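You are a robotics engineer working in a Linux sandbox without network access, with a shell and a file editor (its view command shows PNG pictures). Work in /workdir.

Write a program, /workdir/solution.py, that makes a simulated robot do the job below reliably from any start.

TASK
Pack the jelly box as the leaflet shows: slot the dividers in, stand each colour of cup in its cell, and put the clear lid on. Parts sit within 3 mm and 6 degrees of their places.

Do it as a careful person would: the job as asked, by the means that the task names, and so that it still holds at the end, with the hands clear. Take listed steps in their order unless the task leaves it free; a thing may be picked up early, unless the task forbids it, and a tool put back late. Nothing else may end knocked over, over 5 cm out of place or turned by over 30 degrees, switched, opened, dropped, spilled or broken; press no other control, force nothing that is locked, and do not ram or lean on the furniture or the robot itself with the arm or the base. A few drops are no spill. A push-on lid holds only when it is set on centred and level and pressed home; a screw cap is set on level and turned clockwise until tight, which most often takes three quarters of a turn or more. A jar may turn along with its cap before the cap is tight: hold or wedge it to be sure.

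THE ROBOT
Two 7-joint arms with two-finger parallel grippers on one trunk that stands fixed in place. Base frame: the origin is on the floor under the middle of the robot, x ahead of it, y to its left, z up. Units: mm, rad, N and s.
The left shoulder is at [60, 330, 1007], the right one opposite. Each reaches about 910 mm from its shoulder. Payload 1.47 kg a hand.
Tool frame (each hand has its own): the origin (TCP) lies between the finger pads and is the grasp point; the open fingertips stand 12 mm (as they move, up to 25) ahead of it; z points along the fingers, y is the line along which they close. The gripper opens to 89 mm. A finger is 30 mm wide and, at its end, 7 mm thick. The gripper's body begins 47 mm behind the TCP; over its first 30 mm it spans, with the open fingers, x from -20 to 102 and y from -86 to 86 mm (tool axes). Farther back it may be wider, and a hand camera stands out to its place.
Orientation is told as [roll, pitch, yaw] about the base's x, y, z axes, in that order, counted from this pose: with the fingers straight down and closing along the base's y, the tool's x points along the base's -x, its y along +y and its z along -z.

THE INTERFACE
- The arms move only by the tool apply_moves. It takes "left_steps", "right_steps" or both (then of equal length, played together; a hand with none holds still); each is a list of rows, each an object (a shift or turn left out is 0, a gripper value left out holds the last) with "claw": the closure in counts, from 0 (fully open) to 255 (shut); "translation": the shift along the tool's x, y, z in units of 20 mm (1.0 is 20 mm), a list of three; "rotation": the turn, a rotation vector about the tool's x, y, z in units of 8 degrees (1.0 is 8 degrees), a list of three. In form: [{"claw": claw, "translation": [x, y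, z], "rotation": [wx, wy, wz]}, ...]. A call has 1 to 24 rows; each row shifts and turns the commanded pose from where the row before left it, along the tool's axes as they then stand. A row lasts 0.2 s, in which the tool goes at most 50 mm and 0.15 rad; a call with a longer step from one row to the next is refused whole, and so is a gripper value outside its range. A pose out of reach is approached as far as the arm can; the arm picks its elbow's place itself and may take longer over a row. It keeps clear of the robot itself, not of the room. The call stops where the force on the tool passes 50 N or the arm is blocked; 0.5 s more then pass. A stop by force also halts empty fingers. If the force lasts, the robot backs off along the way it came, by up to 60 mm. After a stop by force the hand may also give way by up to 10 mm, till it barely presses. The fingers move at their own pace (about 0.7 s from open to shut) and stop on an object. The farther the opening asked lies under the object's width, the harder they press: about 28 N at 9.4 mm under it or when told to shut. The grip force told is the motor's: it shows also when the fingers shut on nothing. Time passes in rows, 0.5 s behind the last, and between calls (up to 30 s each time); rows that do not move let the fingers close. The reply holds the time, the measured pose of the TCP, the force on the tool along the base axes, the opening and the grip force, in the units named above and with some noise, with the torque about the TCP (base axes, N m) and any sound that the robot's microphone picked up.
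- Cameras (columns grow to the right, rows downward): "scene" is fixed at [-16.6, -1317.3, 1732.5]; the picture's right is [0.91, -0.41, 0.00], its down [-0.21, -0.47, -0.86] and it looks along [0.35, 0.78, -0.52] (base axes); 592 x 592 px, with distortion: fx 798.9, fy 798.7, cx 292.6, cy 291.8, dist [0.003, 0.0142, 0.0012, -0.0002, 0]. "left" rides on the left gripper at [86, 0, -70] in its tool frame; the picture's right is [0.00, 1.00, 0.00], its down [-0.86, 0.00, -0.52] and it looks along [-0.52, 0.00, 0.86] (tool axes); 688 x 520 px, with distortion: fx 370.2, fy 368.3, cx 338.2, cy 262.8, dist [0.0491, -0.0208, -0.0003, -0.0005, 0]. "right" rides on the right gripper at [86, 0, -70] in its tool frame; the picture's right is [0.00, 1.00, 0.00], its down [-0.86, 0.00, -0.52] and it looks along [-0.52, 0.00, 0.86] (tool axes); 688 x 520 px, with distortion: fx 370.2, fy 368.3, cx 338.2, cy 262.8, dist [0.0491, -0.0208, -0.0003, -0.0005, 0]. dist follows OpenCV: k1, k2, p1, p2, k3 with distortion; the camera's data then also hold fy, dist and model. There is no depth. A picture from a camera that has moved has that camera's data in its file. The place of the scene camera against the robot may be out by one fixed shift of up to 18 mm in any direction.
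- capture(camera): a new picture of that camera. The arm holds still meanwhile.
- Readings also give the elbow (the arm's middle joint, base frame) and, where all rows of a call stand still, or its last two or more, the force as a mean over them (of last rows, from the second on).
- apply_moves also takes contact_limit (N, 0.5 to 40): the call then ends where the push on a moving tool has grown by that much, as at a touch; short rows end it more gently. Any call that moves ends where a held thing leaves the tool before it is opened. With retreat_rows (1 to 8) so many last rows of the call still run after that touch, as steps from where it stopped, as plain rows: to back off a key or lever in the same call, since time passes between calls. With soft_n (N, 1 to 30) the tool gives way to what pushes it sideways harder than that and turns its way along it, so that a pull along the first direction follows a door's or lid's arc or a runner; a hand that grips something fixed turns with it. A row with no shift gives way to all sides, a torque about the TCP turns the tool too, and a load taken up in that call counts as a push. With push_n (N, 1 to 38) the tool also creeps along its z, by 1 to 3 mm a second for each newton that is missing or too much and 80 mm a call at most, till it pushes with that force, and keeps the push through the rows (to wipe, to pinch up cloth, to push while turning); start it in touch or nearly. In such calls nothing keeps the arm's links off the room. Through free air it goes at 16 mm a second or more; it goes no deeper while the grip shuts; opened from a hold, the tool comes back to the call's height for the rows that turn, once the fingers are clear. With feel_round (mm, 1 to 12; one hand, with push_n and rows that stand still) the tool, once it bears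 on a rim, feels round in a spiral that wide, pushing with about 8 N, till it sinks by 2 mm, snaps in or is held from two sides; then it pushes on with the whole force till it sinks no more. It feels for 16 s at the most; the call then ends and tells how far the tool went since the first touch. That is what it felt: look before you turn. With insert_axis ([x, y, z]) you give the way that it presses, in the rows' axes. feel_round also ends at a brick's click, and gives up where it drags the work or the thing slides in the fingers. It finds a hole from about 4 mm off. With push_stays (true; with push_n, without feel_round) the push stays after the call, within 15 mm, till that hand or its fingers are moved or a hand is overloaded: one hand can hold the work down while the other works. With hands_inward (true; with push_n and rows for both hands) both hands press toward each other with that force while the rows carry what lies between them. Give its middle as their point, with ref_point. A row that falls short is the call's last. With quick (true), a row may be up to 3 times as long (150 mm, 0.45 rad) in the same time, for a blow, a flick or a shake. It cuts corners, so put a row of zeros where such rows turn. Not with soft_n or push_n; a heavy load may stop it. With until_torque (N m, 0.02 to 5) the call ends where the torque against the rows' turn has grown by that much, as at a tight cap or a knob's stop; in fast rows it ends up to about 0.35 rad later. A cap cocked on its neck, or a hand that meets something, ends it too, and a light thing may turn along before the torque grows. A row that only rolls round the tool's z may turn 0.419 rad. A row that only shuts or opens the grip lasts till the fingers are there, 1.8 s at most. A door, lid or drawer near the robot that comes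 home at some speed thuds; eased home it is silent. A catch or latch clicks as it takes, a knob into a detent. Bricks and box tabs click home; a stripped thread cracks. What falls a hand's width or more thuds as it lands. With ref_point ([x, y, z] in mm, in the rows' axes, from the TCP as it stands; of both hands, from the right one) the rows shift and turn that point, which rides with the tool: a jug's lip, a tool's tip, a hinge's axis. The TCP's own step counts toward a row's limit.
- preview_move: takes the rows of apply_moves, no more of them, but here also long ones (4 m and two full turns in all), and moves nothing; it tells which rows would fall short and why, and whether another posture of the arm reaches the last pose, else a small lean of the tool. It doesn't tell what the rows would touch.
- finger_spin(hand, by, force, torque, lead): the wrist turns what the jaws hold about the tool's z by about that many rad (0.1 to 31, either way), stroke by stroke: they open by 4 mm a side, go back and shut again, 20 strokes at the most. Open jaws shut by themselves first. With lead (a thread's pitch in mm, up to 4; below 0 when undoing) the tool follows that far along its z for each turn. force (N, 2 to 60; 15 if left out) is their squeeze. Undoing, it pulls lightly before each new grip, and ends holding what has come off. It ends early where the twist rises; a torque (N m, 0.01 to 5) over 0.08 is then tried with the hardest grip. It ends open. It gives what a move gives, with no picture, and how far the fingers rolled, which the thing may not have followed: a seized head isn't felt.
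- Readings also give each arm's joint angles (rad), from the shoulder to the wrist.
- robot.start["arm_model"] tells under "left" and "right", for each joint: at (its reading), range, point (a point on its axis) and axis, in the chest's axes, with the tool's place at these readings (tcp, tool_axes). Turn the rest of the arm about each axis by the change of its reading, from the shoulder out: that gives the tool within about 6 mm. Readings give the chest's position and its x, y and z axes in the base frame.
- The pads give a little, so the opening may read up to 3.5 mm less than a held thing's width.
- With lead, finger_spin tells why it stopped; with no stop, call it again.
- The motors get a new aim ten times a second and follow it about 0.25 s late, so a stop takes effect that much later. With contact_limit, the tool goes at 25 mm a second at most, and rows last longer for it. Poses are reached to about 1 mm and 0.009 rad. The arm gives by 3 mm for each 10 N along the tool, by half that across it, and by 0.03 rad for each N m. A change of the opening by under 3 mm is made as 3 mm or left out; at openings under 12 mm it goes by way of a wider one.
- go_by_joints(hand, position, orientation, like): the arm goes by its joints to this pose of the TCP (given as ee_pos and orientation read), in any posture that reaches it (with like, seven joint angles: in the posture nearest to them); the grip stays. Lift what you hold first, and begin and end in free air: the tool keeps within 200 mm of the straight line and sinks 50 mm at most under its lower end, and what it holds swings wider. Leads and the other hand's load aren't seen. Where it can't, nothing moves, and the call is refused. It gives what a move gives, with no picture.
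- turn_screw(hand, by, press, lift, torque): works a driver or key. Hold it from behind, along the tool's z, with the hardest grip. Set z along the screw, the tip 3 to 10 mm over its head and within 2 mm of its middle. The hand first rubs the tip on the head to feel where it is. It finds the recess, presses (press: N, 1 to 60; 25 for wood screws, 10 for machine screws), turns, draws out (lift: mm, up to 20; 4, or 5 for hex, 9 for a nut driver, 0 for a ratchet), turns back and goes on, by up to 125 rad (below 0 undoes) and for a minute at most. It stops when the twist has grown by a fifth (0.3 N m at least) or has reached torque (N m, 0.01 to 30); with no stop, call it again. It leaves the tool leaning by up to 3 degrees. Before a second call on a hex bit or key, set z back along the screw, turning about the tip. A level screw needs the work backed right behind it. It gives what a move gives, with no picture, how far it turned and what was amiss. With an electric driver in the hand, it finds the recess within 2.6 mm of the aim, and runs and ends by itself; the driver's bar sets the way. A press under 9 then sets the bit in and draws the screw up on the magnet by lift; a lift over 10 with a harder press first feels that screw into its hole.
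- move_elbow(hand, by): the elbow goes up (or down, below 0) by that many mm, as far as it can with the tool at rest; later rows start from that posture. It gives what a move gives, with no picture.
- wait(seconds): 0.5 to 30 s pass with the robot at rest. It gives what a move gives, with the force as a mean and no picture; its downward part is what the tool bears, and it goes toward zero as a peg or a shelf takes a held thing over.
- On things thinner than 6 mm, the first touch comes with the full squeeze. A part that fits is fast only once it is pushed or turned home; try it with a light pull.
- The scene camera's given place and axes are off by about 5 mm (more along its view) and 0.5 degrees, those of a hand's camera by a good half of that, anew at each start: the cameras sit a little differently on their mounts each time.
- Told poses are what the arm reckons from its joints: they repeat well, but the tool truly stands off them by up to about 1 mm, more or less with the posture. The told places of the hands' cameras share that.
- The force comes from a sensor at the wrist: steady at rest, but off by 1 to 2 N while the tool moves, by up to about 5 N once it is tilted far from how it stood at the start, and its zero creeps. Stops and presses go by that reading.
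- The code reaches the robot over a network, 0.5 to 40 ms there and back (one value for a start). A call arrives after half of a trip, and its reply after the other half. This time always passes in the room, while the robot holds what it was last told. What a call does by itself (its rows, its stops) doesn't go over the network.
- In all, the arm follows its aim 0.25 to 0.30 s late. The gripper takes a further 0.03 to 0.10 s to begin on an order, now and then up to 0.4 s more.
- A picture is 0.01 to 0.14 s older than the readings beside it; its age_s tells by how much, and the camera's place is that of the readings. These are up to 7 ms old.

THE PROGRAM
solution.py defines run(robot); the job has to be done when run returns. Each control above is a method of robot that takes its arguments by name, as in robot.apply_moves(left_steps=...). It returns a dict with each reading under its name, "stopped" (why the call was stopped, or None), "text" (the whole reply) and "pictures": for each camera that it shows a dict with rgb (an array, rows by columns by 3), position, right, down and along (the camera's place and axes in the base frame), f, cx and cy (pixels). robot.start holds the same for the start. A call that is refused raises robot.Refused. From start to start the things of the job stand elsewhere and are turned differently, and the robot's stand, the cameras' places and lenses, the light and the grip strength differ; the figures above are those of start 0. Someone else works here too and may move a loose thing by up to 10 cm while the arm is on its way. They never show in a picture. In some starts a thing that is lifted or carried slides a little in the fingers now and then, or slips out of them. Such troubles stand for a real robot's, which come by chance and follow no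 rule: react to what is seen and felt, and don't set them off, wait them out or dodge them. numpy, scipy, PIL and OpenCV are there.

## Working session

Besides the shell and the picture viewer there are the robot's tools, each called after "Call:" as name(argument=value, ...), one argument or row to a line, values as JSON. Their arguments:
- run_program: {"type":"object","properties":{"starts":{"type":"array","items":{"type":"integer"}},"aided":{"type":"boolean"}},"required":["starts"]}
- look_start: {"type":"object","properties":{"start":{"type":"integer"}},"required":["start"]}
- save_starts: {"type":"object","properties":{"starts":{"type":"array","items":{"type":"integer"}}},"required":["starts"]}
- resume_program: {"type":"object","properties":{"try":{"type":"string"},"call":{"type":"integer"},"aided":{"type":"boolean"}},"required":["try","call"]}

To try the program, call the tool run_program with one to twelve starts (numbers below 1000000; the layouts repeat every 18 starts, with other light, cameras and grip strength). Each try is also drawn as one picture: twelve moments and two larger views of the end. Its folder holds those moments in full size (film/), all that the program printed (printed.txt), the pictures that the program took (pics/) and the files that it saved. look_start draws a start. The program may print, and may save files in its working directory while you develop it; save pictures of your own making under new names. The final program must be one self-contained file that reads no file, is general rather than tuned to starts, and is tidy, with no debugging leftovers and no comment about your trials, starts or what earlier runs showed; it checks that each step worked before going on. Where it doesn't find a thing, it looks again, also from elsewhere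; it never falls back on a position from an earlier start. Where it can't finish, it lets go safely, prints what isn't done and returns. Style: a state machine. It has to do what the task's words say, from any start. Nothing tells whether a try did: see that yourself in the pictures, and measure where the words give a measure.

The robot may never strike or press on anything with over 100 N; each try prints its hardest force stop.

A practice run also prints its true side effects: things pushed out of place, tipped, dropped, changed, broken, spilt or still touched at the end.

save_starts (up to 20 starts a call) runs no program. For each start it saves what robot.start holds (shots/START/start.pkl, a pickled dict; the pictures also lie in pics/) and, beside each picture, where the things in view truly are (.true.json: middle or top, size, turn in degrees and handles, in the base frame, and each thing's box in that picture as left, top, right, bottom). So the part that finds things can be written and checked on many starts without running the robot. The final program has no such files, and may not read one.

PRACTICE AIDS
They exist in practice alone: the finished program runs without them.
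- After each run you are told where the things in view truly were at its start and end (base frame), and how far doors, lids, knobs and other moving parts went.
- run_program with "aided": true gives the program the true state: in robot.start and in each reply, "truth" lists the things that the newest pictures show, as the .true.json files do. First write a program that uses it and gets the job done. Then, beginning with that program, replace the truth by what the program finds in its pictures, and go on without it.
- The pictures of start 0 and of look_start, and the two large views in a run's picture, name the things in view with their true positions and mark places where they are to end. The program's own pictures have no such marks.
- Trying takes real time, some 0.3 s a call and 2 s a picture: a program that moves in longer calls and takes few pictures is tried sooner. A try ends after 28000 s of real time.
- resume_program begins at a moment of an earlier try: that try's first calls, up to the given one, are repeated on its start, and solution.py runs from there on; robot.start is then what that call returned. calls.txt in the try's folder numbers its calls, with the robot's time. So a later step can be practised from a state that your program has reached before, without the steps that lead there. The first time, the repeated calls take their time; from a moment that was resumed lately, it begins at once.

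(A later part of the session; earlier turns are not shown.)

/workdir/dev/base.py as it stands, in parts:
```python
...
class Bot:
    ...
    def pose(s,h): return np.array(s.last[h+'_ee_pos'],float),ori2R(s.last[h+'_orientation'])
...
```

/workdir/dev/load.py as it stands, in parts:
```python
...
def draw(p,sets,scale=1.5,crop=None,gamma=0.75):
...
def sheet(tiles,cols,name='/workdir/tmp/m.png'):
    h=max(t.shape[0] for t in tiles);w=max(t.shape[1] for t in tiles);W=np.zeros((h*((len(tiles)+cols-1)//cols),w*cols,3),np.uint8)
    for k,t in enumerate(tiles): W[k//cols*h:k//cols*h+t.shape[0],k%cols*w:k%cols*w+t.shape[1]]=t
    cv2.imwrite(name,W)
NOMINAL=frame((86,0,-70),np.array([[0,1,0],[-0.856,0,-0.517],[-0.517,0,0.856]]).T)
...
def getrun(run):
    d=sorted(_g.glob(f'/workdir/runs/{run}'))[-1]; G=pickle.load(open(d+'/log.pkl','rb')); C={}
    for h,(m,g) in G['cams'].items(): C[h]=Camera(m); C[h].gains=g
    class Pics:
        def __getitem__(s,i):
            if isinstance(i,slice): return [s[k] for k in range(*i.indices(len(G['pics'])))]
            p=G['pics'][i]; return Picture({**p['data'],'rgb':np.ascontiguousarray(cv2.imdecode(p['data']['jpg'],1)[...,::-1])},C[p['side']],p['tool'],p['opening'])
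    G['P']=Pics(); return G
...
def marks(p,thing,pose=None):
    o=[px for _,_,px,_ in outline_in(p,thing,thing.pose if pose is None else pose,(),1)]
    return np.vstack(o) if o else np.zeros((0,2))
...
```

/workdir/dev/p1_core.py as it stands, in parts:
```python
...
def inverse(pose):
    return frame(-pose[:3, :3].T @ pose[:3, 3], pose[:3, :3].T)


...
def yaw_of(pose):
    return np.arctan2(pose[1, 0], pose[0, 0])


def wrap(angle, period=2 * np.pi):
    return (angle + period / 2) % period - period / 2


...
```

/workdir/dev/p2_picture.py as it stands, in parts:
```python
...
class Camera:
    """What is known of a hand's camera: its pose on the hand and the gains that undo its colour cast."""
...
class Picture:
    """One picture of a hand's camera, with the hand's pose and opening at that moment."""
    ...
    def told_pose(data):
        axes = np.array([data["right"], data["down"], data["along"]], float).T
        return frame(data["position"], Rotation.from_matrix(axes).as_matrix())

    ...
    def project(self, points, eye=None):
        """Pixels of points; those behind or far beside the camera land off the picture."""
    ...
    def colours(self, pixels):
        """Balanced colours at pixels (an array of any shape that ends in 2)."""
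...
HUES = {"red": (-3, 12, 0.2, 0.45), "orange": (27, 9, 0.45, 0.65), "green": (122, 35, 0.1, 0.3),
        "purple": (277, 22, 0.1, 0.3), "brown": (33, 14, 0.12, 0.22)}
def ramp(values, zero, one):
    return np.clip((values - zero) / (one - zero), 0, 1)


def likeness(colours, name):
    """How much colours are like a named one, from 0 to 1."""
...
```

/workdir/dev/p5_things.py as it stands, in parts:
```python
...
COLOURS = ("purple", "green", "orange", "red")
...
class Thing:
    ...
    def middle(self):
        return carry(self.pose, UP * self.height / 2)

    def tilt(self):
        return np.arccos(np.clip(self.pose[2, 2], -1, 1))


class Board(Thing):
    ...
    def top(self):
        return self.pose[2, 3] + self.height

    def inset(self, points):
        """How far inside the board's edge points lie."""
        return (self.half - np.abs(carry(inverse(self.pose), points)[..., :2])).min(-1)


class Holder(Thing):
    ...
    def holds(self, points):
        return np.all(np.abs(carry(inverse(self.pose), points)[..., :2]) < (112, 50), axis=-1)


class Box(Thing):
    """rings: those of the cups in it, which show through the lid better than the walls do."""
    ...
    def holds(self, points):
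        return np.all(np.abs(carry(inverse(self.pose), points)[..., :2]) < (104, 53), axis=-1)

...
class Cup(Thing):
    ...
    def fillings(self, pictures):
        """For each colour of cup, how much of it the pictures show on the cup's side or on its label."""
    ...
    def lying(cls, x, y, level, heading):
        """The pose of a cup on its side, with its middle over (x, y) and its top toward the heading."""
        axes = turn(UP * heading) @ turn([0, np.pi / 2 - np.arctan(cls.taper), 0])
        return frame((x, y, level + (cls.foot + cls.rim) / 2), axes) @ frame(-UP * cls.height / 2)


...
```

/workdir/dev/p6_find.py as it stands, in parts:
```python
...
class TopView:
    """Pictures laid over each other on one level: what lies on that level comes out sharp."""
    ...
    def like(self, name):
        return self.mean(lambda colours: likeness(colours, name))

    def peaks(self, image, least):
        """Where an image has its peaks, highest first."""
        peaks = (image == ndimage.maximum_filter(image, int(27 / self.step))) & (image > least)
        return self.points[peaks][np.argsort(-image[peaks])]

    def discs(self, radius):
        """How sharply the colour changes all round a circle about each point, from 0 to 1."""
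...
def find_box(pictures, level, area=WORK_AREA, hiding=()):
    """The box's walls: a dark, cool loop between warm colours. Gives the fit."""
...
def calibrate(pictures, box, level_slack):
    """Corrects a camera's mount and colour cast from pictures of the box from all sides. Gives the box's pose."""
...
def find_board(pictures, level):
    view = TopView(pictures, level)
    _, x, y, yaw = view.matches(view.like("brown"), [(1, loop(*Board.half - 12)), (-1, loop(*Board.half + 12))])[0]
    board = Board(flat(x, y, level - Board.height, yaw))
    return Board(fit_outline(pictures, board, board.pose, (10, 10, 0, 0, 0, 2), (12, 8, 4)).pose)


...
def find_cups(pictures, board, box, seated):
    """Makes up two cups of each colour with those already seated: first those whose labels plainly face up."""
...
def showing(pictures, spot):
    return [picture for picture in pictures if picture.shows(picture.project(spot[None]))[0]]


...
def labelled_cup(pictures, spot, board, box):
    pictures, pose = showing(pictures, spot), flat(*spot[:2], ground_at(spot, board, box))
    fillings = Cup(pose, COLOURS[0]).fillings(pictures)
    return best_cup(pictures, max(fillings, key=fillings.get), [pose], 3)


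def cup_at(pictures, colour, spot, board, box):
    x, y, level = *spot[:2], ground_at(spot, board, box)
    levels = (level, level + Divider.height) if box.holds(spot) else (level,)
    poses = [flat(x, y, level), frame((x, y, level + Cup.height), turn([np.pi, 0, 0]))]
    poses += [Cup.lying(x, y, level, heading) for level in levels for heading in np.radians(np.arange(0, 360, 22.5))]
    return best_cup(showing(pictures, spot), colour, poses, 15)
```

```bash
cd /workdir && cat dev/load.py; cat runs/018_start113/pics/058_left.json; echo; head -130 runs/018_start113/calls.txt | cut -c1-150; cat dev/trace.py 2>/dev/null | head -80; ls dev
```

```text
import glob as _g
for _f in sorted(_g.glob('/workdir/dev/p[0-9]*.py'))+['/workdir/dev/exp_util.py','/workdir/dev/trace.py']: exec(compile(open(_f).read(),_f,'exec'))
def meanpose(M): return frame(np.mean([m[:3,3] for m in M],0),Rotation.from_matrix([m[:3,:3] for m in M]).mean().as_matrix())
def draw(p,sets,scale=1.5,crop=None,gamma=0.75):
    im=(255*(p.rgb[...,::-1]/255.)**gamma).astype(np.uint8); o=np.zeros(2)
    if crop: im=im[crop[1]:crop[3],crop[0]:crop[2]];o=np.array(crop[:2])
    im=cv2.resize(im,None,fx=scale,fy=scale,interpolation=cv2.INTER_CUBIC)
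    for P,c in sets:
        P=np.asarray(P); uv=p.project(P) if P.shape[-1]==3 else P
        for u in (uv-o+.5)*scale-.5:
            if abs(u).max()<1e4: cv2.circle(im,(int(round(u[0])),int(round(u[1]))),1 if scale>=1.5 else 0,c,-1)
    return im
def sheet(tiles,cols,name='/workdir/tmp/m.png'):
    h=max(t.shape[0] for t in tiles);w=max(t.shape[1] for t in tiles);W=np.zeros((h*((len(tiles)+cols-1)//cols),w*cols,3),np.uint8)
    for k,t in enumerate(tiles): W[k//cols*h:k//cols*h+t.shape[0],k%cols*w:k%cols*w+t.shape[1]]=t
    cv2.imwrite(name,W)
NOMINAL=frame((86,0,-70),np.array([[0,1,0],[-0.856,0,-0.517],[-0.517,0,0.856]]).T)
NOMINAL[:3,:3]=Rotation.from_matrix(NOMINAL[:3,:3]).as_matrix()
def loadrun(run):
    L=pickle.load(open(f'/workdir/runs/{run}/log.pkl','rb'))
    M={h:meanpose([inverse(l['told'])@Picture.told_pose(l['pic']) for l in L if l['hand']==h]) for h in set(l['hand'] for l in L)-{'scene'}}
    C={h:Camera(M[h]) for h in M}
    for l in L:
        if l['hand']!='scene': l['P']=Picture(l['pic'],C[l['hand']],l['told'],l['opening'])
    return L
def truth_of(s):
    import json
    seen={}
    for c in ('scene','left','right'):
        for t in json.load(open(f'/workdir/shots/{s%18}/pics/000_{c}.true.json'))['things']: seen[(t['name'],tuple(t['centre']))]=t
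    return list(seen.values())
VERBOSE=True

def getrun(run):
    d=sorted(_g.glob(f'/workdir/runs/{run}'))[-1]; G=pickle.load(open(d+'/log.pkl','rb')); C={}
    for h,(m,g) in G['cams'].items(): C[h]=Camera(m); C[h].gains=g
    class Pics:
        def __getitem__(s,i):
            if isinstance(i,slice): return [s[k] for k in range(*i.indices(len(G['pics'])))]
            p=G['pics'][i]; return Picture({**p['data'],'rgb':np.ascontiguousarray(cv2.imdecode(p['data']['jpg'],1)[...,::-1])},C[p['side']],p['tool'],p['opening'])
    G['P']=Pics(); return G
def make(name,pose):
    return Cup(pose,name.split()[0]) if 'cup' in name else Divider(pose,name) if 'divider' in name else {'lid':Lid,'box':Box}[name](pose)
def oldsets():
    for s,d in pickle.load(open('/workdir/tmp/sets.pkl','rb')).items():
        C={}
        for h,(m,g) in d['cams'].items(): C[h]=Camera(m); C[h].gains=g
        yield s,[Picture(p,C[h],t,o) for p,h,t,o in d['pics']],Board(d['board']),Box(d['box'])
def truepose(G,i,thing):
    n=thing.name.replace(' cup',' jelly cup'); c=[t for t in G['pics'][i]['truth'] if n in t['name']]
    return min(c,key=lambda t:np.linalg.norm(thing.middle()-t['centre'])) if c else None
def marks(p,thing,pose=None):
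    o=[px for _,_,px,_ in outline_in(p,thing,thing.pose if pose is None else pose,(),1)]
    return np.vstack(o) if o else np.zeros((0,2))
class FakeRobot:
    def __init__(s,G):
        s.start=dict(G['start']); s.start['pictures']={h:[p['data'] for p in G['pics'] if p['side']==h][0] for h in('left','right')}
def room_of(G,k=-1):
    """The room as it was known at the k-th world event."""
    w=[e for e in G['events'] if e['kind']=='world'][k]; R=FakeRobot(G); arms=[Arm(R,'right'),Arm(R,'left')]
    for a in arms: a.camera.mount,a.camera.gains=G['cams'][a.side]; a.joints=a.linkage.solve(a.parking)[0][0]; a.pose=a.parking
    room=Room(arms,w['box'][2,3]-9); room.box=Box(w['box']); room.board=Board(w['board']); room.things=[make(*t) for t in w['things']]
    P=G['P'][w['n']-24:w['n']] if k not in(0,) and w['n']>40 else G['P'][0:24]
    room.holder=find_holder(P,room.board,room.box)
    room.map_clutter(agreed_points([DepthMap(a,b) for a,b in zip(P[::2],P[1::2])]))
    return room,arms,P
{"position": [283.2, 155.3, 1190.1], "right": [-0.0016, 1.0, -0.0007], "down": [0.8545, 0.0018, 0.5194], "along": [0.5194, 0.0003, -0.8545], "f": 370.2, "cx": 338.2, "cy": 262.8, "fy": 368.3, "dist": [0.0491, -0.0208, -0.0003, -0.0005, 0], "model": "radial", "age_s": 0.118}
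1 1.5 s go_by_joints
2 2.8 s go_by_joints
3 4.2 s go_by_joints
4 5.5 s go_by_joints
5 6.8 s apply_moves
6 8.0 s go_by_joints
7 8.8 s apply_moves
8 8.8 s capture
9 9.8 s apply_moves
10 10.5 s apply_moves
11 10.5 s capture
12 12.1 s go_by_joints
13 12.9 s apply_moves
14 12.9 s capture
15 13.9 s apply_moves
16 14.6 s apply_moves
17 14.6 s capture
18 16.1 s go_by_joints
19 17.4 s go_by_joints
20 18.2 s apply_moves
21 18.2 s capture
22 19.2 s apply_moves
23 20.0 s apply_moves
24 20.0 s capture
25 21.6 s go_by_joints
26 22.4 s apply_moves
27 22.4 s capture
28 23.4 s apply_moves
29 24.2 s apply_moves
30 24.2 s capture
31 25.8 s go_by_joints
32 26.5 s apply_moves
33 26.6 s capture
34 27.5 s apply_moves
35 28.3 s apply_moves
36 28.3 s capture
37 30.4 s go_by_joints
38 32.4 s go_by_joints
39 33.1 s apply_moves
40 33.1 s capture
41 34.9 s apply_moves
42 35.7 s apply_moves
43 35.7 s capture
44 37.2 s go_by_joints
45 39.3 s go_by_joints
46 40.7 s apply_moves
47 43.0 s go_by_joints
48 44.3 s go_by_joints
49 45.9 s apply_moves
50 45.9 s capture
51 46.9 s apply_moves
52 47.7 s apply_moves
53 47.7 s capture
54 49.1 s go_by_joints
55 50.2 s go_by_joints
56 51.0 s apply_moves
57 51.0 s capture
58 52.0 s apply_moves
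59 52.8 s apply_moves
60 52.8 s capture
61 54.4 s go_by_joints
62 55.1 s apply_moves
63 55.1 s capture
64 56.1 s apply_moves
65 56.9 s apply_moves
66 56.9 s capture
67 59.8 s go_by_joints
68 62.6 s go_by_joints
69 65.5 s go_by_joints
70 66.2 s apply_moves
71 66.2 s capture
72 67.2 s apply_moves
73 68.0 s apply_moves
74 68.0 s capture
75 69.6 s go_by_joints
76 70.3 s apply_moves
77 70.4 s capture
78 71.3 s apply_moves
79 72.1 s apply_moves
80 72.1 s capture
81 73.8 s go_by_joints
82 74.5 s apply_moves
83 74.5 s capture
84 75.5 s apply_moves
85 76.3 s apply_moves
86 76.3 s capture
87 91.8 s go_by_joints
88 94.5 s go_by_joints
89 97.2 s go_by_joints
90 98.0 s apply_moves
91 98.0 s capture
92 99.2 s go_by_joints
93 99.9 s apply_moves
94 100.0 s capture
95 101.1 s go_by_joints
96 101.9 s apply_moves
97 101.9 s capture
98 104.7 s go_by_joints
99 105.5 s apply_moves
100 105.5 s capture
101 108.3 s go_by_joints
102 109.0 s apply_moves
103 109.1 s capture
104 111.8 s go_by_joints
105 112.6 s apply_moves
106 112.6 s capture
107 113.6 s go_by_joints
108 114.4 s apply_moves
109 114.4 s capture
110 118.3 s go_by_joints
111 122.3 s apply_moves
112 126.7 s apply_moves
113 128.4 s apply_moves
114 133.1 s go_by_joints
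115 135.8 s go_by_joints
116 138.6 s go_by_joints
117 141.4 s go_by_joints
118 144.8 s go_by_joints
119 147.4 s go_by_joints
120 148.2 s apply_moves
121 148.2 s capture
122 149.4 s go_by_joints
123 150.2 s apply_moves
124 150.2 s capture
125 152.1 s go_by_joints
126 153.7 s apply_moves
127 153.7 s capture
128 156.6 s go_by_joints
129 157.3 s apply_moves
130 157.4 s capture


import pickle, time, traceback
np.set_printoptions(precision=1, suppress=True, linewidth=200)
LOG = dict(pics=[], lines=[], truth=None, events=[], t=0)
def say(*a):
    LOG['lines'].append(f"{LOG['t']:.0f} " + ' '.join(f'{x:.2f}' if isinstance(x, (float, np.floating)) else str(x) for x in a))
def true_of(thing, pose):
    n = thing.name.replace(' cup', ' jelly cup').replace('box', 'box base')
    c = [t for t in LOG['truth'] or [] if n in t['name']]
    if not c: return ''
    m = carry(pose, UP * {'lid': 39, 'box': 15}.get(thing.name, thing.height / 2))
    t = min(c, key=lambda t: np.linalg.norm(m - t['centre']))
    tilt = np.degrees(np.arccos(np.clip(pose[2, 2], -1, 1)))
    return f"err{m - t['centre']} tilt {tilt:.0f}/{t['tilt']}" + ('' if 'cup' in n else f" yaw{wrap(np.degrees(yaw_of(pose)) - t['yaw'], 180):.1f}")
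def trace(kind, who, *a):
    if kind == 'read':
        LOG['t'] = who.reply.get('t', 0); LOG.setdefault('reads', []).append((LOG['t'], who.side, LOG.get('state'), who.asked, who.opening, who.squeeze, who.load and who.load.name, who.pose, who.wrench, who.stopped))
        if who.load is not None and (who.squeeze < 5 or not who.holds()): say('DIP', who.load.name, who.opening, who.squeeze)
    if kind == 'look':
        LOG['truth'] = a[0].get('truth'); d = dict(a[0]['pictures'][who.side]); rgb = d.pop('rgb')
        d['jpg'] = cv2.imencode('.jpg', np.asarray(rgb)[..., 2::-1], [cv2.IMWRITE_JPEG_QUALITY, 96, cv2.IMWRITE_JPEG_SAMPLING_FACTOR, cv2.IMWRITE_JPEG_SAMPLING_FACTOR_444])[1]
        LOG['pics'].append(dict(side=who.side, data=d, tool=who.pose, opening=who.opening, truth=LOG['truth'], state=LOG.get('state'), mount=who.camera.mount, joints=who.joints))
    if kind == 'state':
        LOG['state'] = a[0].__name__; LOG['job'] = who; say('==', LOG['state'], f"p{len(LOG['pics'])} cpu{time.process_time():.0f}")
    if kind == 'world':
        say('world', ' '.join(f"{t.name[:3]}{true_of(t, t.pose)[3:].split(' tilt')[0] or t.middle()}" for t in who.room.things))
        LOG['events'].append(dict(kind='world', n=len(LOG['pics']), heights=who.room.clutter.heights.astype(np.float32), box=who.room.box.pose, board=who.room.board.pose, things=[(t.name, t.pose) for t in who.room.things]))
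    if kind in ('fit', 'held'):
        thing, fit = a; d = inverse(thing.pose) @ fit.pose
        say(kind, thing.name, f"p{len(LOG['pics']) - 1}", fit.hits, fit.seen, 'moved', carry(d, UP * thing.height / 2) - UP * thing.height / 2, np.degrees(turn_vector(d[:3, :3])), true_of(thing, fit.pose))
        LOG['events'].append(dict(kind=kind, n=len(LOG['pics']), k=len(fit.seen), name=thing.name, before=thing.pose, after=fit.pose, box=who.room.box.pose, things=[(t.name, t.pose) for t in who.room.things if t is not thing]))
_run = run
def run(robot):
    try: _run(robot)
    except Exception: print(traceback.format_exc()[-900:]); say(traceback.format_exc())
    finally:
        job = LOG.pop('job'); LOG['cams'] = {a.side: (a.camera.mount, a.camera.gains) for a in job.arms}; LOG['complaints'] = job.complaints
        LOG['start'] = {k: v for k, v in robot.start.items() if k != 'pictures'}
        open('log.txt', 'w').write('\n'.join(LOG['lines'])); pickle.dump(LOG, open('log.pkl', 'wb'))
base.py
brief.py
build.py
drop.py
endcheck.py
exp_util.py
load.py
mont.py
p1_core.py
p2_picture.py
p3_fit.py
p4_stereo.py
p5_things.py
p6_find.py
p7_arm.py
p8_plan.py
p9_job.py
show.py
trace.py
```

```bash
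cd /workdir && cat >> dev/load.py <<'EOF'
def rawrun(run):
    """Pictures of a run without log.pkl: list of (number, side, data)."""
    import json
    out=[]
    for f in sorted(_g.glob(f'/workdir/runs/{run}/pics/*.json'),key=lambda f:int(f.split('/')[-1].split('_')[0])):
        n,side=f.split('/')[-1][:-5].split('_')[:2]
        if side in('left','right'): out.append((int(n),side,{**json.load(open(f)),'file':f[:-4]+'png'}))
    return out
def rawpic(item,C,opening=0):
    n,side,d=item
    return Picture({**d,'rgb':np.ascontiguousarray(cv2.imread(d['file'])[...,::-1])},C[side],Picture.told_pose(d)@inverse(NOMINAL),opening)
def rawsetup(run):
    R=rawrun(run)[2:]; C={h:Camera(NOMINAL.copy()) for h in('left','right')}
    P=[rawpic(r,C) for r in R[:24]]
    box=Box(find_box(P,769).pose)
    for k in (24,31):
        box.pose=calibrate([rawpic(r,C) for r in R[k:k+7]],box,0)
    return R,C,P,box
EOF
cat > tmp/c1.py <<'EOF'
exec(open('/workdir/dev/load.py').read())
R,C,P,box=rawsetup('018_start113')
print(box.pose[:3,3],[ (c.mount[:3,3],c.gains) for c in C.values()])
board=find_board(P,769); print(board.pose[:3,3],np.degrees(yaw_of(board.pose)))
cups=find_cups(P,board,box,[])
for c in cups: print(c.name,c.middle(),np.degrees(c.tilt()))
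tops, sides = [TopView(P, board.top() + height) for height in (Cup.height, 14)]
patches = ndimage.gaussian_filter(np.maximum(tops.like('orange'), sides.like('orange')), 3)
for spot in sides.peaks(patches,0.12)[:20]:
    s,c=cup_at(P,'orange',spot,board,box); print(spot,board.inset(spot),round(s,2),c.middle(),np.degrees(c.tilt()),c.fillings(showing(P,spot)))
spot=np.array([549,421,777.])
T=[]
for p in showing(P,spot):
    u=p.project(spot[None])[0].astype(int); u=np.clip(u,50,p.size-50)
    T.append(draw(p,[(marks(p,Cup(Cup.lying(549,421,760,np.radians(h)),'orange')),(0,255,0)) for h in (84,)],3,(u[0]-50,u[1]-50,u[0]+50,u[1]+50)))
sheet(T,4)
EOF
python3 tmp/c1.py
```

```text
[674.8  10.1 769. ] [(array([ 87.3,  -1.6, -70.3]), array([1., 1., 1.], dtype=float32)), (array([ 87.8,  -3.7, -72.8]), array([1., 1., 1.], dtype=float32))]
[655.3  10.3 760. ] 90.08089647892815
green cup [704. 374. 792.] 0.0
red cup [782. 344. 792.] 0.0
green cup [626. 365. 792.] 0.0
purple cup [560. 230. 792.] 0.0
purple cup [566. 101. 792.] 0.0
red cup [710. 290. 792.] 0.0
orange cup [530. 323. 792.] 0.0
[536. 422. 783.] -36.819953812607196 0.51 [548.  422.  776.1] 84.0428688852918 {'purple': np.float64(0.0), 'green': np.float64(0.0), 'orange': np.float64(0.41200240639762015), 'red': np.float64(0.007896970074978162)}
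[839. 317. 783.] -39.09551306846129 0.44 [854. 323. 783.] 0.0 {'purple': np.float64(0.0), 'green': np.float64(0.0), 'orange': np.float64(0.4473987381516568), 'red': np.float64(0.49847699224989234)}
[875. 344. 783.] -75.13359874057392 0.46 [860. 350. 783.] 0.0 {'purple': np.float64(0.0), 'green': np.float64(0.0), 'orange': np.float64(0.19996506504973724), 'red': np.float64(0.7215238449221221)}
[998. 677. 783.] -291.16739748077043 0.07 [1013.  662.  783.] 0.0 {'purple': np.float64(0.0), 'green': np.float64(0.0), 'orange': np.float64(0.23463919521018112), 'red': np.float64(0.15496504005787545)}
[527. 320. 783.] 17.100059781110872 0.74 [530. 323. 792.] 0.0 {'purple': np.float64(0.0), 'green': np.float64(0.0002760650462114794), 'orange': np.float64(0.40713416004826347), 'red': np.float64(0.0)}
[878. 122. 783.] -77.82015185433556 0.26 [881. 125. 783.] 0.0 {'purple': np.float64(0.0), 'green': np.float64(0.1009746258455686), 'orange': np.float64(0.11301378187336836), 'red': np.float64(0.14655462969044758)}
[875. 293. 783.] -75.06159135905943 0.3 [860. 296. 783.] 0.0 {'purple': np.float64(0.0), 'green': np.float64(0.00015356131914260143), 'orange': np.float64(0.2460418793771561), 'red': np.float64(0.4209712146349803)}
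[ 890. -208.  783.] -89.35420977771753 0.26 [ 905. -211.  783.] 0.0 {'purple': np.float64(0.006781284610518038), 'green': np.float64(0.17229838666883956), 'orange': np.float64(0.10122627629943524), 'red': np.float64(0.0759508569214316)}
[ 863. -184.  783.] -62.38812251641764 0.26 [ 875. -175.  783.] 0.0 {'purple': np.float64(0.0), 'green': np.float64(0.003437324169488822), 'orange': np.float64(0.08226557286900937), 'red': np.float64(0.18577353229212196)}
```

View /workdir/tmp/m.png

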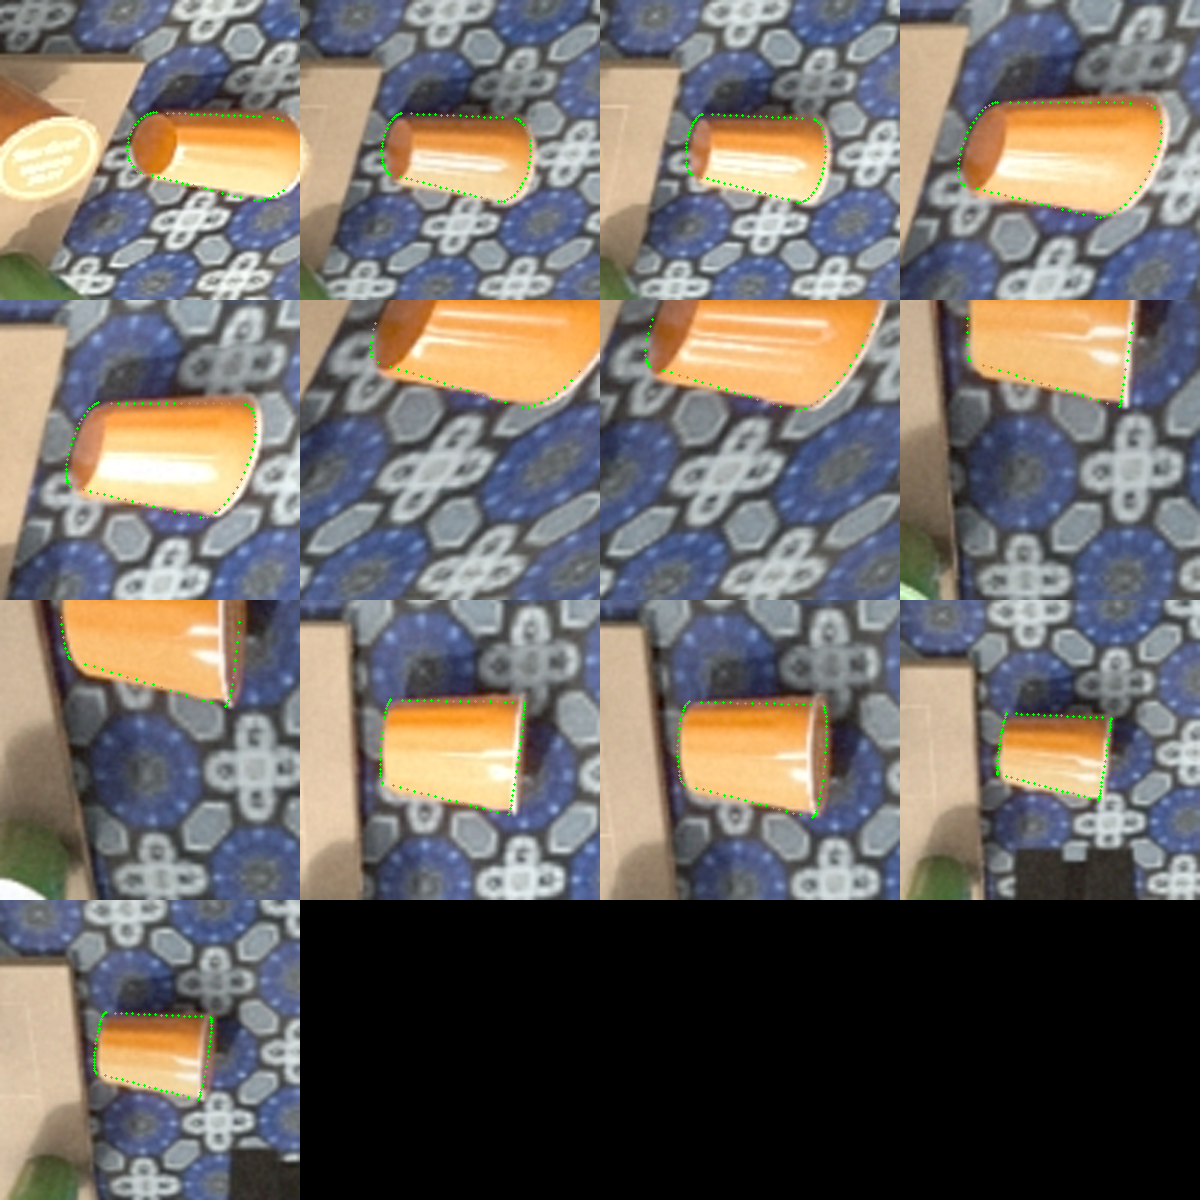

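```bash
cd /workdir && ls runs | tr '\n' ' '; ls -la tmp/*.pkl; cat > tmp/c2.py <<'EOF'
exec(open('/workdir/dev/load.py').read())
R,C,P,box=rawsetup('018_start113')
np.set_printoptions(precision=2)
print([c.gains for c in C.values()])
cup=Cup(Cup.lying(549,421,760,np.radians(84)),'orange')
for p in showing(P,cup.middle())[::3]:
    a=p.project(cup.middle()[None]+np.linspace(-20,20,11)[:,None]*[1,0,0]+[0,0,5])
    col=p.colours(a)
    print(np.c_[col.round(),likeness(col,'orange')].T)
EOF
python3 tmp/c2.py; python3 - <<'EOF'
import pickle
d=pickle.load(open('/workdir/tmp/sets.pkl','rb')); print(list(d), list(d[list(d)[0]]))
EOF
```

```text
002_start3 003_start0 004_start0 005_start0 006_start12 006_start14 006_start16 006_start2 006_start3 006_start7 007_start0 008_start0 008_start2 009_start0 010_start0 010_start2 011_start12 011_start14 011_start3 011_start5 011_start7 011_start9 012_start19 012_start22 012_start24 012_start26 012_start28 012_start31 012_start33 012_start35 013_start1 013_start14 013_start4 013_start6 013_start7 013_start8 014_start19 014_start22 015_start22 015_start24 015_start28 016_start22 016_start24 017_start10 017_start11 017_start13 017_start15 017_start16 017_start17 017_start4 017_start5 018_start108 018_start109 018_start110 018_start111 018_start112 018_start113 -rw-r--r-- 1 agent agent       600 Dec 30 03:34 tmp/cal_cam_left.pkl
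-rw-r--r-- 1 agent agent       600 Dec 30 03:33 tmp/cal_cam_right.pkl
-rw-r--r-- 1 agent agent       600 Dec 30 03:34 tmp/cal_told_left.pkl
-rw-r--r-- 1 agent agent       600 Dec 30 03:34 tmp/cal_told_right.pkl
-rw-r--r-- 1 agent agent      5858 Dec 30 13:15 tmp/drops.pkl
-rw-r--r-- 1 agent agent  17401555 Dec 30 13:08 tmp/held.pkl
-rw-r--r-- 1 agent agent 103103859 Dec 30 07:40 tmp/sets.pkl
[array([0.99, 1.  , 1.01], dtype=float32), array([0.97, 1.  , 1.04], dtype=float32)]
[[141.   181.   243.   243.   248.   245.   247.   247.   248.   140.   138.  ]
 [ 75.    92.   137.   147.   195.   202.   223.   230.   233.   121.   136.  ]
 [ 33.    25.    41.    49.   112.   124.   153.   161.   169.    94.   139.  ]
 [  0.88   1.     1.     1.     0.04   0.     0.     0.     0.     0.     0.  ]]
[[ 37.   165.   238.   251.   252.   248.   253.   250.   250.   172.    74.  ]
 [ 20.    86.   127.   164.   181.   217.   243.   226.   203.   130.    75.  ]
 [ 16.    34.    36.    75.    95.   159.   198.   170.   132.   112.   110.  ]
 [  0.     1.     1.     0.68   0.35   0.     0.     0.     0.     0.     0.  ]]
[[210.   212.   215.   212.   242.   243.   249.   252.   252.   179.   100.  ]
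 [107.   109.   113.   111.   168.   151.   216.   200.   175.   126.   101.  ]
 [ 26.    28.    31.    27.   101.    71.   165.   135.    93.    86.   105.  ]
 [  1.     1.     1.     1.     0.16   0.7    0.     0.     0.38   0.     0.  ]]
[[ 32.   164.   247.   252.   253.   249.   251.   252.   252.   189.    87.  ]
 [ 25.    83.   133.   165.   193.   220.   215.   223.   214.   143.    78.  ]
 [ 43.    35.    22.    66.   103.   150.   142.   149.   135.    96.    75.  ]
 [  0.     0.98   1.     0.83   0.21   0.     0.     0.     0.     0.     0.  ]]
[[ 94.   139.   199.   225.   230.   242.   237.   242.   237.   224.   102.  ]
 [ 51.    69.   107.   123.   141.   175.   179.   197.   199.   186.    83.  ]
 [ 33.    25.    33.    31.    57.    99.   104.   130.   133.   132.    84.  ]
 [  0.31   1.     1.     1.     0.87   0.21   0.08   0.     0.     0.     0.  ]]
[2, 3, 7, 12, 14, 16] ['cams', 'pics', 'box', 'board']
```

```bash
cd /workdir && cat > tmp/mksurv.py <<'EOF'
exec(open('/workdir/dev/load.py').read())
import os,re
os.makedirs('tmp/surv',exist_ok=True)
for d in sorted(_g.glob('runs/01[0-7]_*')):
    run=d.split('/')[-1]
    if not os.path.exists(d+'/log.pkl'): continue
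    try:
        G=getrun(run); W=[e for e in G['events'] if e['kind']=='world']
        w=W[0]; T={}
        for p in G['pics'][:24]:
            for t in p['truth'] or []:
                if 'cup' in t['name']: T[(t['name'],tuple(np.round(np.array(t['centre'])/8)))]=t
        pickle.dump(dict(pics=[(p['data'],p['side'],p['tool'],p['opening']) for p in G['pics'][:24]],cams=G['cams'],box=w['box'],board=w['board'],truth=[(t['name'].split()[0],t['centre'],t['tilt']) for t in T.values()]),open(f'tmp/surv/{run}.pkl','wb'))
        print(run,len(T),[(t['name'][:3],t['tilt']) for t in T.values() if t['tilt']>10])
    except Exception as e: print(run,'ERR',repr(e))
EOF
python3 tmp/mksurv.py
```

```text
010_start0 8 []
010_start2 8 [('red', 84), ('ora', 84)]
011_start12 8 []
011_start14 8 [('gre', 84)]
011_start3 8 [('gre', 84)]
011_start5 8 [('ora', 84)]
011_start7 8 [('ora', 84), ('pur', 84)]
011_start9 8 [('gre', 84)]
012_start19 8 []
012_start22 8 [('red', 84), ('gre', 84)]
012_start24 8 [('gre', 84), ('ora', 84)]
012_start26 8 []
012_start28 8 [('ora', 84), ('gre', 84)]
012_start31 8 [('red', 84), ('gre', 84)]
012_start33 8 [('red', 84), ('ora', 85), ('pur', 84)]
012_start35 8 [('red', 84)]
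013_start1 8 []
013_start14 8 [('gre', 84)]
013_start4 8 [('red', 84), ('gre', 84)]
013_start6 8 [('gre', 84), ('ora', 84)]
013_start7 8 [('ora', 84), ('pur', 84)]
013_start8 8 []
014_start19 8 []
014_start22 8 [('red', 84), ('gre', 84)]
015_start22 8 [('red', 84), ('gre', 84)]
015_start24 8 [('gre', 84), ('ora', 84)]
015_start28 8 [('ora', 84), ('gre', 84)]
016_start22 8 [('red', 84), ('gre', 84)]
016_start24 8 [('gre', 84), ('ora', 84)]
017_start10 8 [('ora', 84), ('gre', 84)]
017_start11 8 [('gre', 84), ('gre', 84)]
017_start13 8 [('red', 84), ('gre', 84)]
017_start15 8 [('red', 84), ('ora', 85), ('pur', 84)]
017_start16 8 [('gre', 84), ('pur', 84)]
017_start17 8 [('red', 84)]
017_start4 8 [('red', 84), ('gre', 84)]
017_start5 8 [('ora', 84)]
```

```bash
cd /workdir && cat > tmp/mksurv2.py <<'EOF'
exec(open('/workdir/dev/load.py').read())
import os
for d in sorted(_g.glob(f'runs/{sys.argv[1]}_*')):
    run=d.split('/')[-1]; s=int(run.split('start')[1])
    try: R,C,P,box=rawsetup(run)
    except Exception as e: print(run,'ERR',e); continue
    board=find_board(P,769)
    f=[f for f in _g.glob('tmp/surv/*.pkl') if int(f.split('start')[1][:-4])%18==s%18][0]
    pics=[({**r[2],'jpg':cv2.imencode('.jpg',cv2.imread(r[2]['file']),[cv2.IMWRITE_JPEG_QUALITY,96,cv2.IMWRITE_JPEG_SAMPLING_FACTOR, cv2.IMWRITE_JPEG_SAMPLING_FACTOR_444])[1]},r[1],p.tool,0) for r,p in zip(R,P)]
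    pickle.dump(dict(pics=pics,cams={h:(c.mount,c.gains) for h,c in C.items()},box=box.pose,board=board.pose,truth=pickle.load(open(f,'rb'))['truth']),open(f'tmp/surv/{run}.pkl','wb')); print(run)
EOF
sed -i '1a import sys' tmp/mksurv2.py; python3 tmp/mksurv2.py 018
cat > tmp/cupeval.py <<'EOF'
import sys,os
os.environ['OMP_NUM_THREADS']='1'; os.environ['OPENBLAS_NUM_THREADS']='1'
exec(open('/workdir/dev/load.py').read())
cv2.setNumThreads(1)
if os.environ.get('PATCH'): exec(open(os.environ['PATCH']).read())
def expose(rgb,g):
    if g==1: return rgb
    v=np.arange(256.); u=np.where(v<200,v,200+55*np.arctanh(np.clip((v-200)/56,0,.99)))*g
    return np.where(u<200,u,200+55*np.tanh((u-200)/55)).round().astype(np.uint8)[rgb]
def load(f,g=1):
    d=pickle.load(open(f,'rb')); C={}
    for h,(m,gn) in d['cams'].items(): C[h]=Camera(m); C[h].gains=gn
    P=[Picture({**p,'rgb':expose(np.ascontiguousarray(cv2.imdecode(p['jpg'],1)[...,::-1]),g)},C[h],t,o) for p,h,t,o in d['pics']]
    return P,Board(d['board']),Box(d['box']),d['truth']
if __name__=='__main__':
  g=float(sys.argv[1]); part=int(sys.argv[2])
  F=[f for f in sorted(_g.glob('tmp/surv/*.pkl')) if not any(k in f for k in('014_','015_','016_'))]
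  for f in F[part::2]:
    P,board,box,T=load(f,g)
    tops, sides = [TopView(P, board.top() + height) for height in (Cup.height, 14)]
    lab=[labelled_cup(P, spot, board, box) for spot in tops.peaks(tops.discs(Cup.label), 0.77) if board.inset(spot)>-150]
    def istrue(c): return any(n==c.colour and np.linalg.norm(c.middle()-m)<12 and abs(np.degrees(c.tilt())-t)<20 for n,m,t in T)
    got=[c for s,c in lab if s>.5 and istrue(c)]
    out=f"{f[9:-4]:14} lab {len(got)}/{sum(t<10 for _,_,t in T)} min {min([s for s,c in lab if istrue(c)]):.2f} false {max([s for s,c in lab if not istrue(c)]+[0]):.2f} |"
    for colour in COLOURS:
        if sum(c.colour==colour for c in got)>=2 and colour!='orange': continue
        patches = ndimage.gaussian_filter(np.maximum(tops.like(colour), sides.like(colour)), 3)
        spots=[s for s in sides.peaks(patches,0.12) if board.inset(s)>-150 and all(np.linalg.norm((s-c.middle())[:2])>20 for c in got)][:8]
        R=[cup_at(P,colour,s,board,box) for s in spots]
        need=2-sum(c.colour==colour for c in got)
        tr=sorted([round(s,2) for s,c in R if istrue(c)])[::-1]
        fa=[(s,c) for s,c in R if not istrue(c) and not any(np.linalg.norm((c.middle()-m)[:2])<20 for n,m,t in T)]
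        b=max(fa,key=lambda p:p[0]) if fa else None
        out+=f" {colour[:3]}({need}) {' '.join(map(str,tr))} f{b[0]:.2f}{'B' if box.holds(b[1].middle()) else ''}" if b else f" {colour[:3]}({need}) {' '.join(map(str,tr))} f-"
        if len(tr)<need or (need and tr[need-1]<=.6): out+=' !!'
    print(out,flush=True)
EOF
time (python3 tmp/cupeval.py 1 0 > tmp/e0.txt & python3 tmp/cupeval.py 1 1 > tmp/e1.txt; wait); sort tmp/e0.txt tmp/e1.txt
```

```text
018_start108
018_start109
018_start110
018_start111
018_start112 ERR the pictures of the box don't agree
018_start113
010_start0     lab 8/8 min 0.80 false 0.00 | ora(0)  f0.40
010_start2     lab 6/6 min 0.67 false 0.00 | ora(1) 0.89 f0.45 red(1) 0.95 f0.57
011_start12    lab 6/8 min 0.84 false 0.00 | pur(1) 1.0 f- gre(1) 1.0 f0.58 ora(0)  f0.33
011_start14    lab 7/7 min 0.80 false 0.00 | gre(1) 0.77 f0.37 ora(0)  f0.38
011_start3     lab 6/7 min 0.92 false 0.00 | gre(1) 0.95 f0.40 ora(0)  f0.30 red(1) 1.0 f0.41
011_start5     lab 6/7 min 0.92 false 0.00 | ora(1) 0.77 f0.46 red(1) 1.0 f0.54
011_start7     lab 6/6 min 0.89 false 0.00 | pur(1) 0.86 f0.00 ora(1) 0.9 f0.38
011_start9     lab 5/7 min 0.89 false 0.00 | pur(1) 1.0 f0.12 gre(1) 0.86 f0.52 ora(1) 1.0 f0.40
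012_start19    lab 7/8 min 0.73 false 0.00 | ora(0)  f0.39 red(1) 0.89 f0.55
012_start22    lab 6/6 min 0.86 false 0.00 | gre(1) 0.94 f0.47 ora(0)  f0.44 red(1) 0.91 f0.50
012_start24    lab 6/6 min 0.89 false 0.00 | gre(1) 0.96 f0.40 ora(1) 0.92 f0.38
012_start26    lab 8/8 min 0.90 false 0.00 | ora(0)  f0.42
012_start28    lab 6/6 min 0.93 false 0.00 | gre(1) 0.95 f0.39 ora(1) 0.96 f0.30
012_start31    lab 6/6 min 0.86 false 0.00 | gre(1) 0.93 f0.46 ora(0)  f0.34 red(1) 0.85 f0.46
012_start33    lab 5/5 min 0.89 false 0.00 | pur(1) 0.84 f- ora(1) 0.92 f0.40 red(1) 0.89 f0.57
012_start35    lab 7/7 min 0.85 false 0.00 | ora(0)  f0.46 red(1) 0.98 f0.50
013_start1     lab 8/8 min 0.78 false 0.00 | ora(0)  f0.32
013_start14    lab 7/7 min 0.81 false 0.00 | gre(1) 0.78 f0.37 ora(0)  f0.39
013_start4     lab 6/6 min 0.85 false 0.00 | gre(1) 0.92 f0.53 ora(0)  f0.46 red(1) 0.97 f0.56
013_start6     lab 6/6 min 0.86 false 0.00 | gre(1) 0.96 f0.39 ora(1)  f0.32 !!
013_start7     lab 6/6 min 0.88 false 0.00 | pur(1) 0.85 f0.00 ora(1) 0.89 f0.40
013_start8     lab 8/8 min 0.91 false 0.00 | ora(0)  f0.35
017_start10    lab 6/6 min 0.94 false 0.00 | gre(1) 0.96 f0.39 ora(1) 0.94 f0.31
017_start11    lab 6/6 min 0.91 false 0.00 | gre(2) 0.97 0.81 f0.47 ora(0)  f0.22
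017_start13    lab 6/6 min 0.91 false 0.00 | gre(1) 0.9 f0.47 ora(0)  f0.33 red(1) 0.96 f0.46
017_start15    lab 5/5 min 0.94 false 0.00 | pur(1) 0.85 f0.00 ora(1) 0.92 f0.40 red(1) 0.91 f0.54
017_start16    lab 6/6 min 0.96 false 0.00 | pur(1) 0.92 f0.00 gre(1) 0.89 f0.55 ora(0)  f0.34
017_start17    lab 7/7 min 0.86 false 0.00 | ora(0)  f0.46 red(1) 0.92 f0.53
017_start4     lab 6/6 min 0.85 false 0.00 | gre(1) 0.91 f0.48 ora(0)  f0.45 red(1) 0.97 f0.55
017_start5     lab 7/7 min 0.90 false 0.00 | ora(1) 0.82 f0.45
018_start108   lab 8/8 min 0.90 false 0.00 | ora(0)  f0.43
018_start109   lab 8/8 min 0.97 false 0.00 | ora(0)  f0.30
018_start110   lab 6/6 min 0.68 false 0.00 | ora(1) 0.91 f0.49 red(1) 0.92 f0.58
018_start111   lab 7/7 min 0.91 false 0.00 | gre(1) 0.96 f0.42 ora(0)  f0.30
018_start113   lab 7/7 min 0.74 false 0.00 | ora(1) 0.51 f0.46 !!
real	6m9.885s
user	9m22.979s
sys	0m0.870s
```

```bash
cd /workdir && cat > tmp/patch1.py <<'EOF'
def likeness(colours, name):
    red, green, blue = np.moveaxis(colours, -1, 0)
    across, along = (green - blue) * 0.866, red - (green + blue) / 2
    brightest = colours.max(-1)
    glare = 1 + 0.6 * ramp(brightest, 220, 245)
    saturation = np.hypot(across, along) / (brightest + 10) * glare
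    hue, spread, pale, full = HUES[name]
    off = np.abs(wrap(np.degrees(np.arctan2(across, along)) - hue, 360)) / glare
    return ramp(off, 1.7 * spread, spread) * ramp(saturation, pale, full)
EOF
sed -i "s/^  F=\[f for f in sorted.*/  F=[f'tmp\/surv\/{k}.pkl' for k in '010_start2 011_start14 011_start5 011_start7 012_start33 013_start6 017_start10 017_start11 017_start13 017_start16 018_start110 018_start113'.split()]/" tmp/cupeval.py
run(){ (python3 tmp/cupeval.py $1 0 > tmp/e0.txt & python3 tmp/cupeval.py $1 1 > tmp/e1.txt; wait); sort tmp/e0.txt tmp/e1.txt; }
echo base 1.35; run 1.35; export PATCH=tmp/patch1.py; echo patch 1; run 1; echo patch 1.35; run 1.35
```

```text
base 1.35
010_start2     lab 5/6 min 0.57 false 0.00 | pur(1) 0.91 f- ora(1)  f0.46 !! red(1) 0.94 f0.58
011_start14    lab 3/7 min 0.33 false 0.00 | pur(1) 0.92 0.6 0.39 f- gre(1) 0.73 f0.37 ora(2) 0.37 f0.39 !! red(1) 0.72 f0.55
011_start5     lab 5/7 min 0.58 false 0.00 | ora(1) 0.45 f0.45 !! red(2) 0.9 0.71 f0.58
011_start7     lab 5/6 min 0.66 false 0.00 | pur(1) 0.84 f0.00 ora(1) 0.46 f0.38 !! red(1) 0.89 f0.46
012_start33    lab 4/5 min 0.61 false 0.00 | pur(2) 0.83 0.49 f- !! ora(1) 0.63 f0.40 red(1) 0.86 f0.56
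013_start6     lab 5/6 min 0.54 false 0.00 | gre(1) 0.95 f0.38 ora(1)  f0.32 !! red(1) 0.56 f0.60 !!
017_start10    lab 5/6 min 0.81 false 0.00 | gre(1) 0.93 f0.40 ora(1) 0.51 f0.31 !! red(1) 0.69 f0.52
017_start11    lab 5/6 min 0.66 false 0.00 | gre(2) 0.96 0.79 f0.48 ora(0)  f0.24 red(1) 0.93 f0.41
017_start13    lab 4/6 min 0.42 false 0.00 | gre(1) 0.88 f0.48 ora(2) 0.49 0.42 f0.34 !! red(1) 0.94 f0.47
017_start16    lab 6/6 min 0.63 false 0.00 | pur(1) 0.91 f0.00 gre(1) 0.88 f0.55 ora(0)  f0.34
018_start110   lab 6/6 min 0.59 false 0.00 | ora(1) 0.8 0.79 f0.49 red(1) 0.92 f0.59
018_start113   lab 5/7 min 0.62 false 0.00 | ora(2) 0.28 f0.44 !! red(1)  f0.53 !!
patch 1
010_start2     lab 6/6 min 0.67 false 0.00 | ora(1) 0.91 f0.45 red(1) 0.95 f0.57
011_start14    lab 7/7 min 0.89 false 0.00 | gre(1) 0.77 f0.35 ora(0)  f0.38
011_start5     lab 6/7 min 0.92 false 0.00 | ora(1) 0.78 f0.46 red(1) 1.0 f0.54
011_start7     lab 6/6 min 1.00 false 0.00 | pur(1) 0.86 f0.00 ora(1) 0.91 f0.38
012_start33    lab 5/5 min 0.95 false 0.00 | pur(1) 0.84 f- ora(1) 0.93 f0.40 red(1) 0.89 f0.57
013_start6     lab 6/6 min 0.86 false 0.00 | gre(1) 0.96 f0.39 ora(1) 0.94 f0.32
017_start10    lab 6/6 min 0.96 false 0.00 | gre(1) 0.96 f0.39 ora(1) 0.96 f0.32B
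017_start11    lab 6/6 min 0.94 false 0.00 | gre(2) 0.97 0.81 f0.47 ora(0)  f0.31B
017_start13    lab 6/6 min 0.97 false 0.00 | gre(1) 0.9 f0.47 ora(0)  f0.33 red(1) 0.96 f0.46
017_start16    lab 6/6 min 0.99 false 0.00 | pur(1) 0.92 f0.00 gre(1) 0.89 f0.55 ora(0)  f0.34B
018_start110   lab 6/6 min 0.68 false 0.00 | ora(1) 0.91 f0.49 red(1) 0.92 f0.58
018_start113   lab 7/7 min 0.75 false 0.00 | ora(1) 0.77 f0.46
patch 1.35
010_start2     lab 4/6 min 0.62 false 0.90 | pur(1) 0.97 f- ora(2) 0.9 0.72 f0.46 red(1) 0.95 f0.58
011_start14    lab 3/7 min 0.33 false 0.00 | pur(1) 0.61 f- gre(1) 0.76 f0.34 ora(2) 0.4 f0.46 !! red(1) 0.93 f0.55
011_start5     lab 5/7 min 0.58 false 0.00 | ora(1) 0.8 f0.47 red(2) 0.99 0.88 f0.58
011_start7     lab 5/6 min 0.65 false 0.00 | pur(1) 0.85 f0.00 ora(1) 0.97 f0.49 red(1) 0.95 f0.46
012_start33    lab 4/5 min 0.57 false 0.00 | pur(2) 0.84 0.65 f- ora(1) 0.98 f0.45 red(1) 0.88 f0.56
013_start6     lab 4/6 min 0.78 false 0.92 | gre(1) 0.96 f0.36B ora(2) 0.6 f0.33 !! red(1) 0.67 f0.60
017_start10    lab 4/6 min 0.89 false 1.00 | gre(1) 0.94 f0.41 ora(2) 0.9 0.86 f0.43 red(1) 0.85 f0.52
017_start11    lab 3/6 min 0.85 false 1.00 | gre(2) 0.96 0.79 f0.48 ora(2) 0.91 0.76 f0.50 red(1) 0.99 f0.41
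017_start13    lab 4/6 min 0.37 false 0.00 | gre(1) 0.89 f0.48 ora(2) 0.55 0.37 f0.58 !! red(1) 0.96 f0.47
017_start16    lab 5/6 min 0.76 false 0.97 | pur(1) 0.92 f0.00 gre(1) 0.88 f0.55 ora(1) 0.9 f0.55
018_start110   lab 5/6 min 0.64 false 0.80 | ora(2) 0.92 0.75 f0.48 red(1) 0.92 f0.59
018_start113   lab 5/7 min 0.69 false 0.00 | ora(2) 0.47 0.26 f0.46 !! red(1) 0.61 f0.53
```

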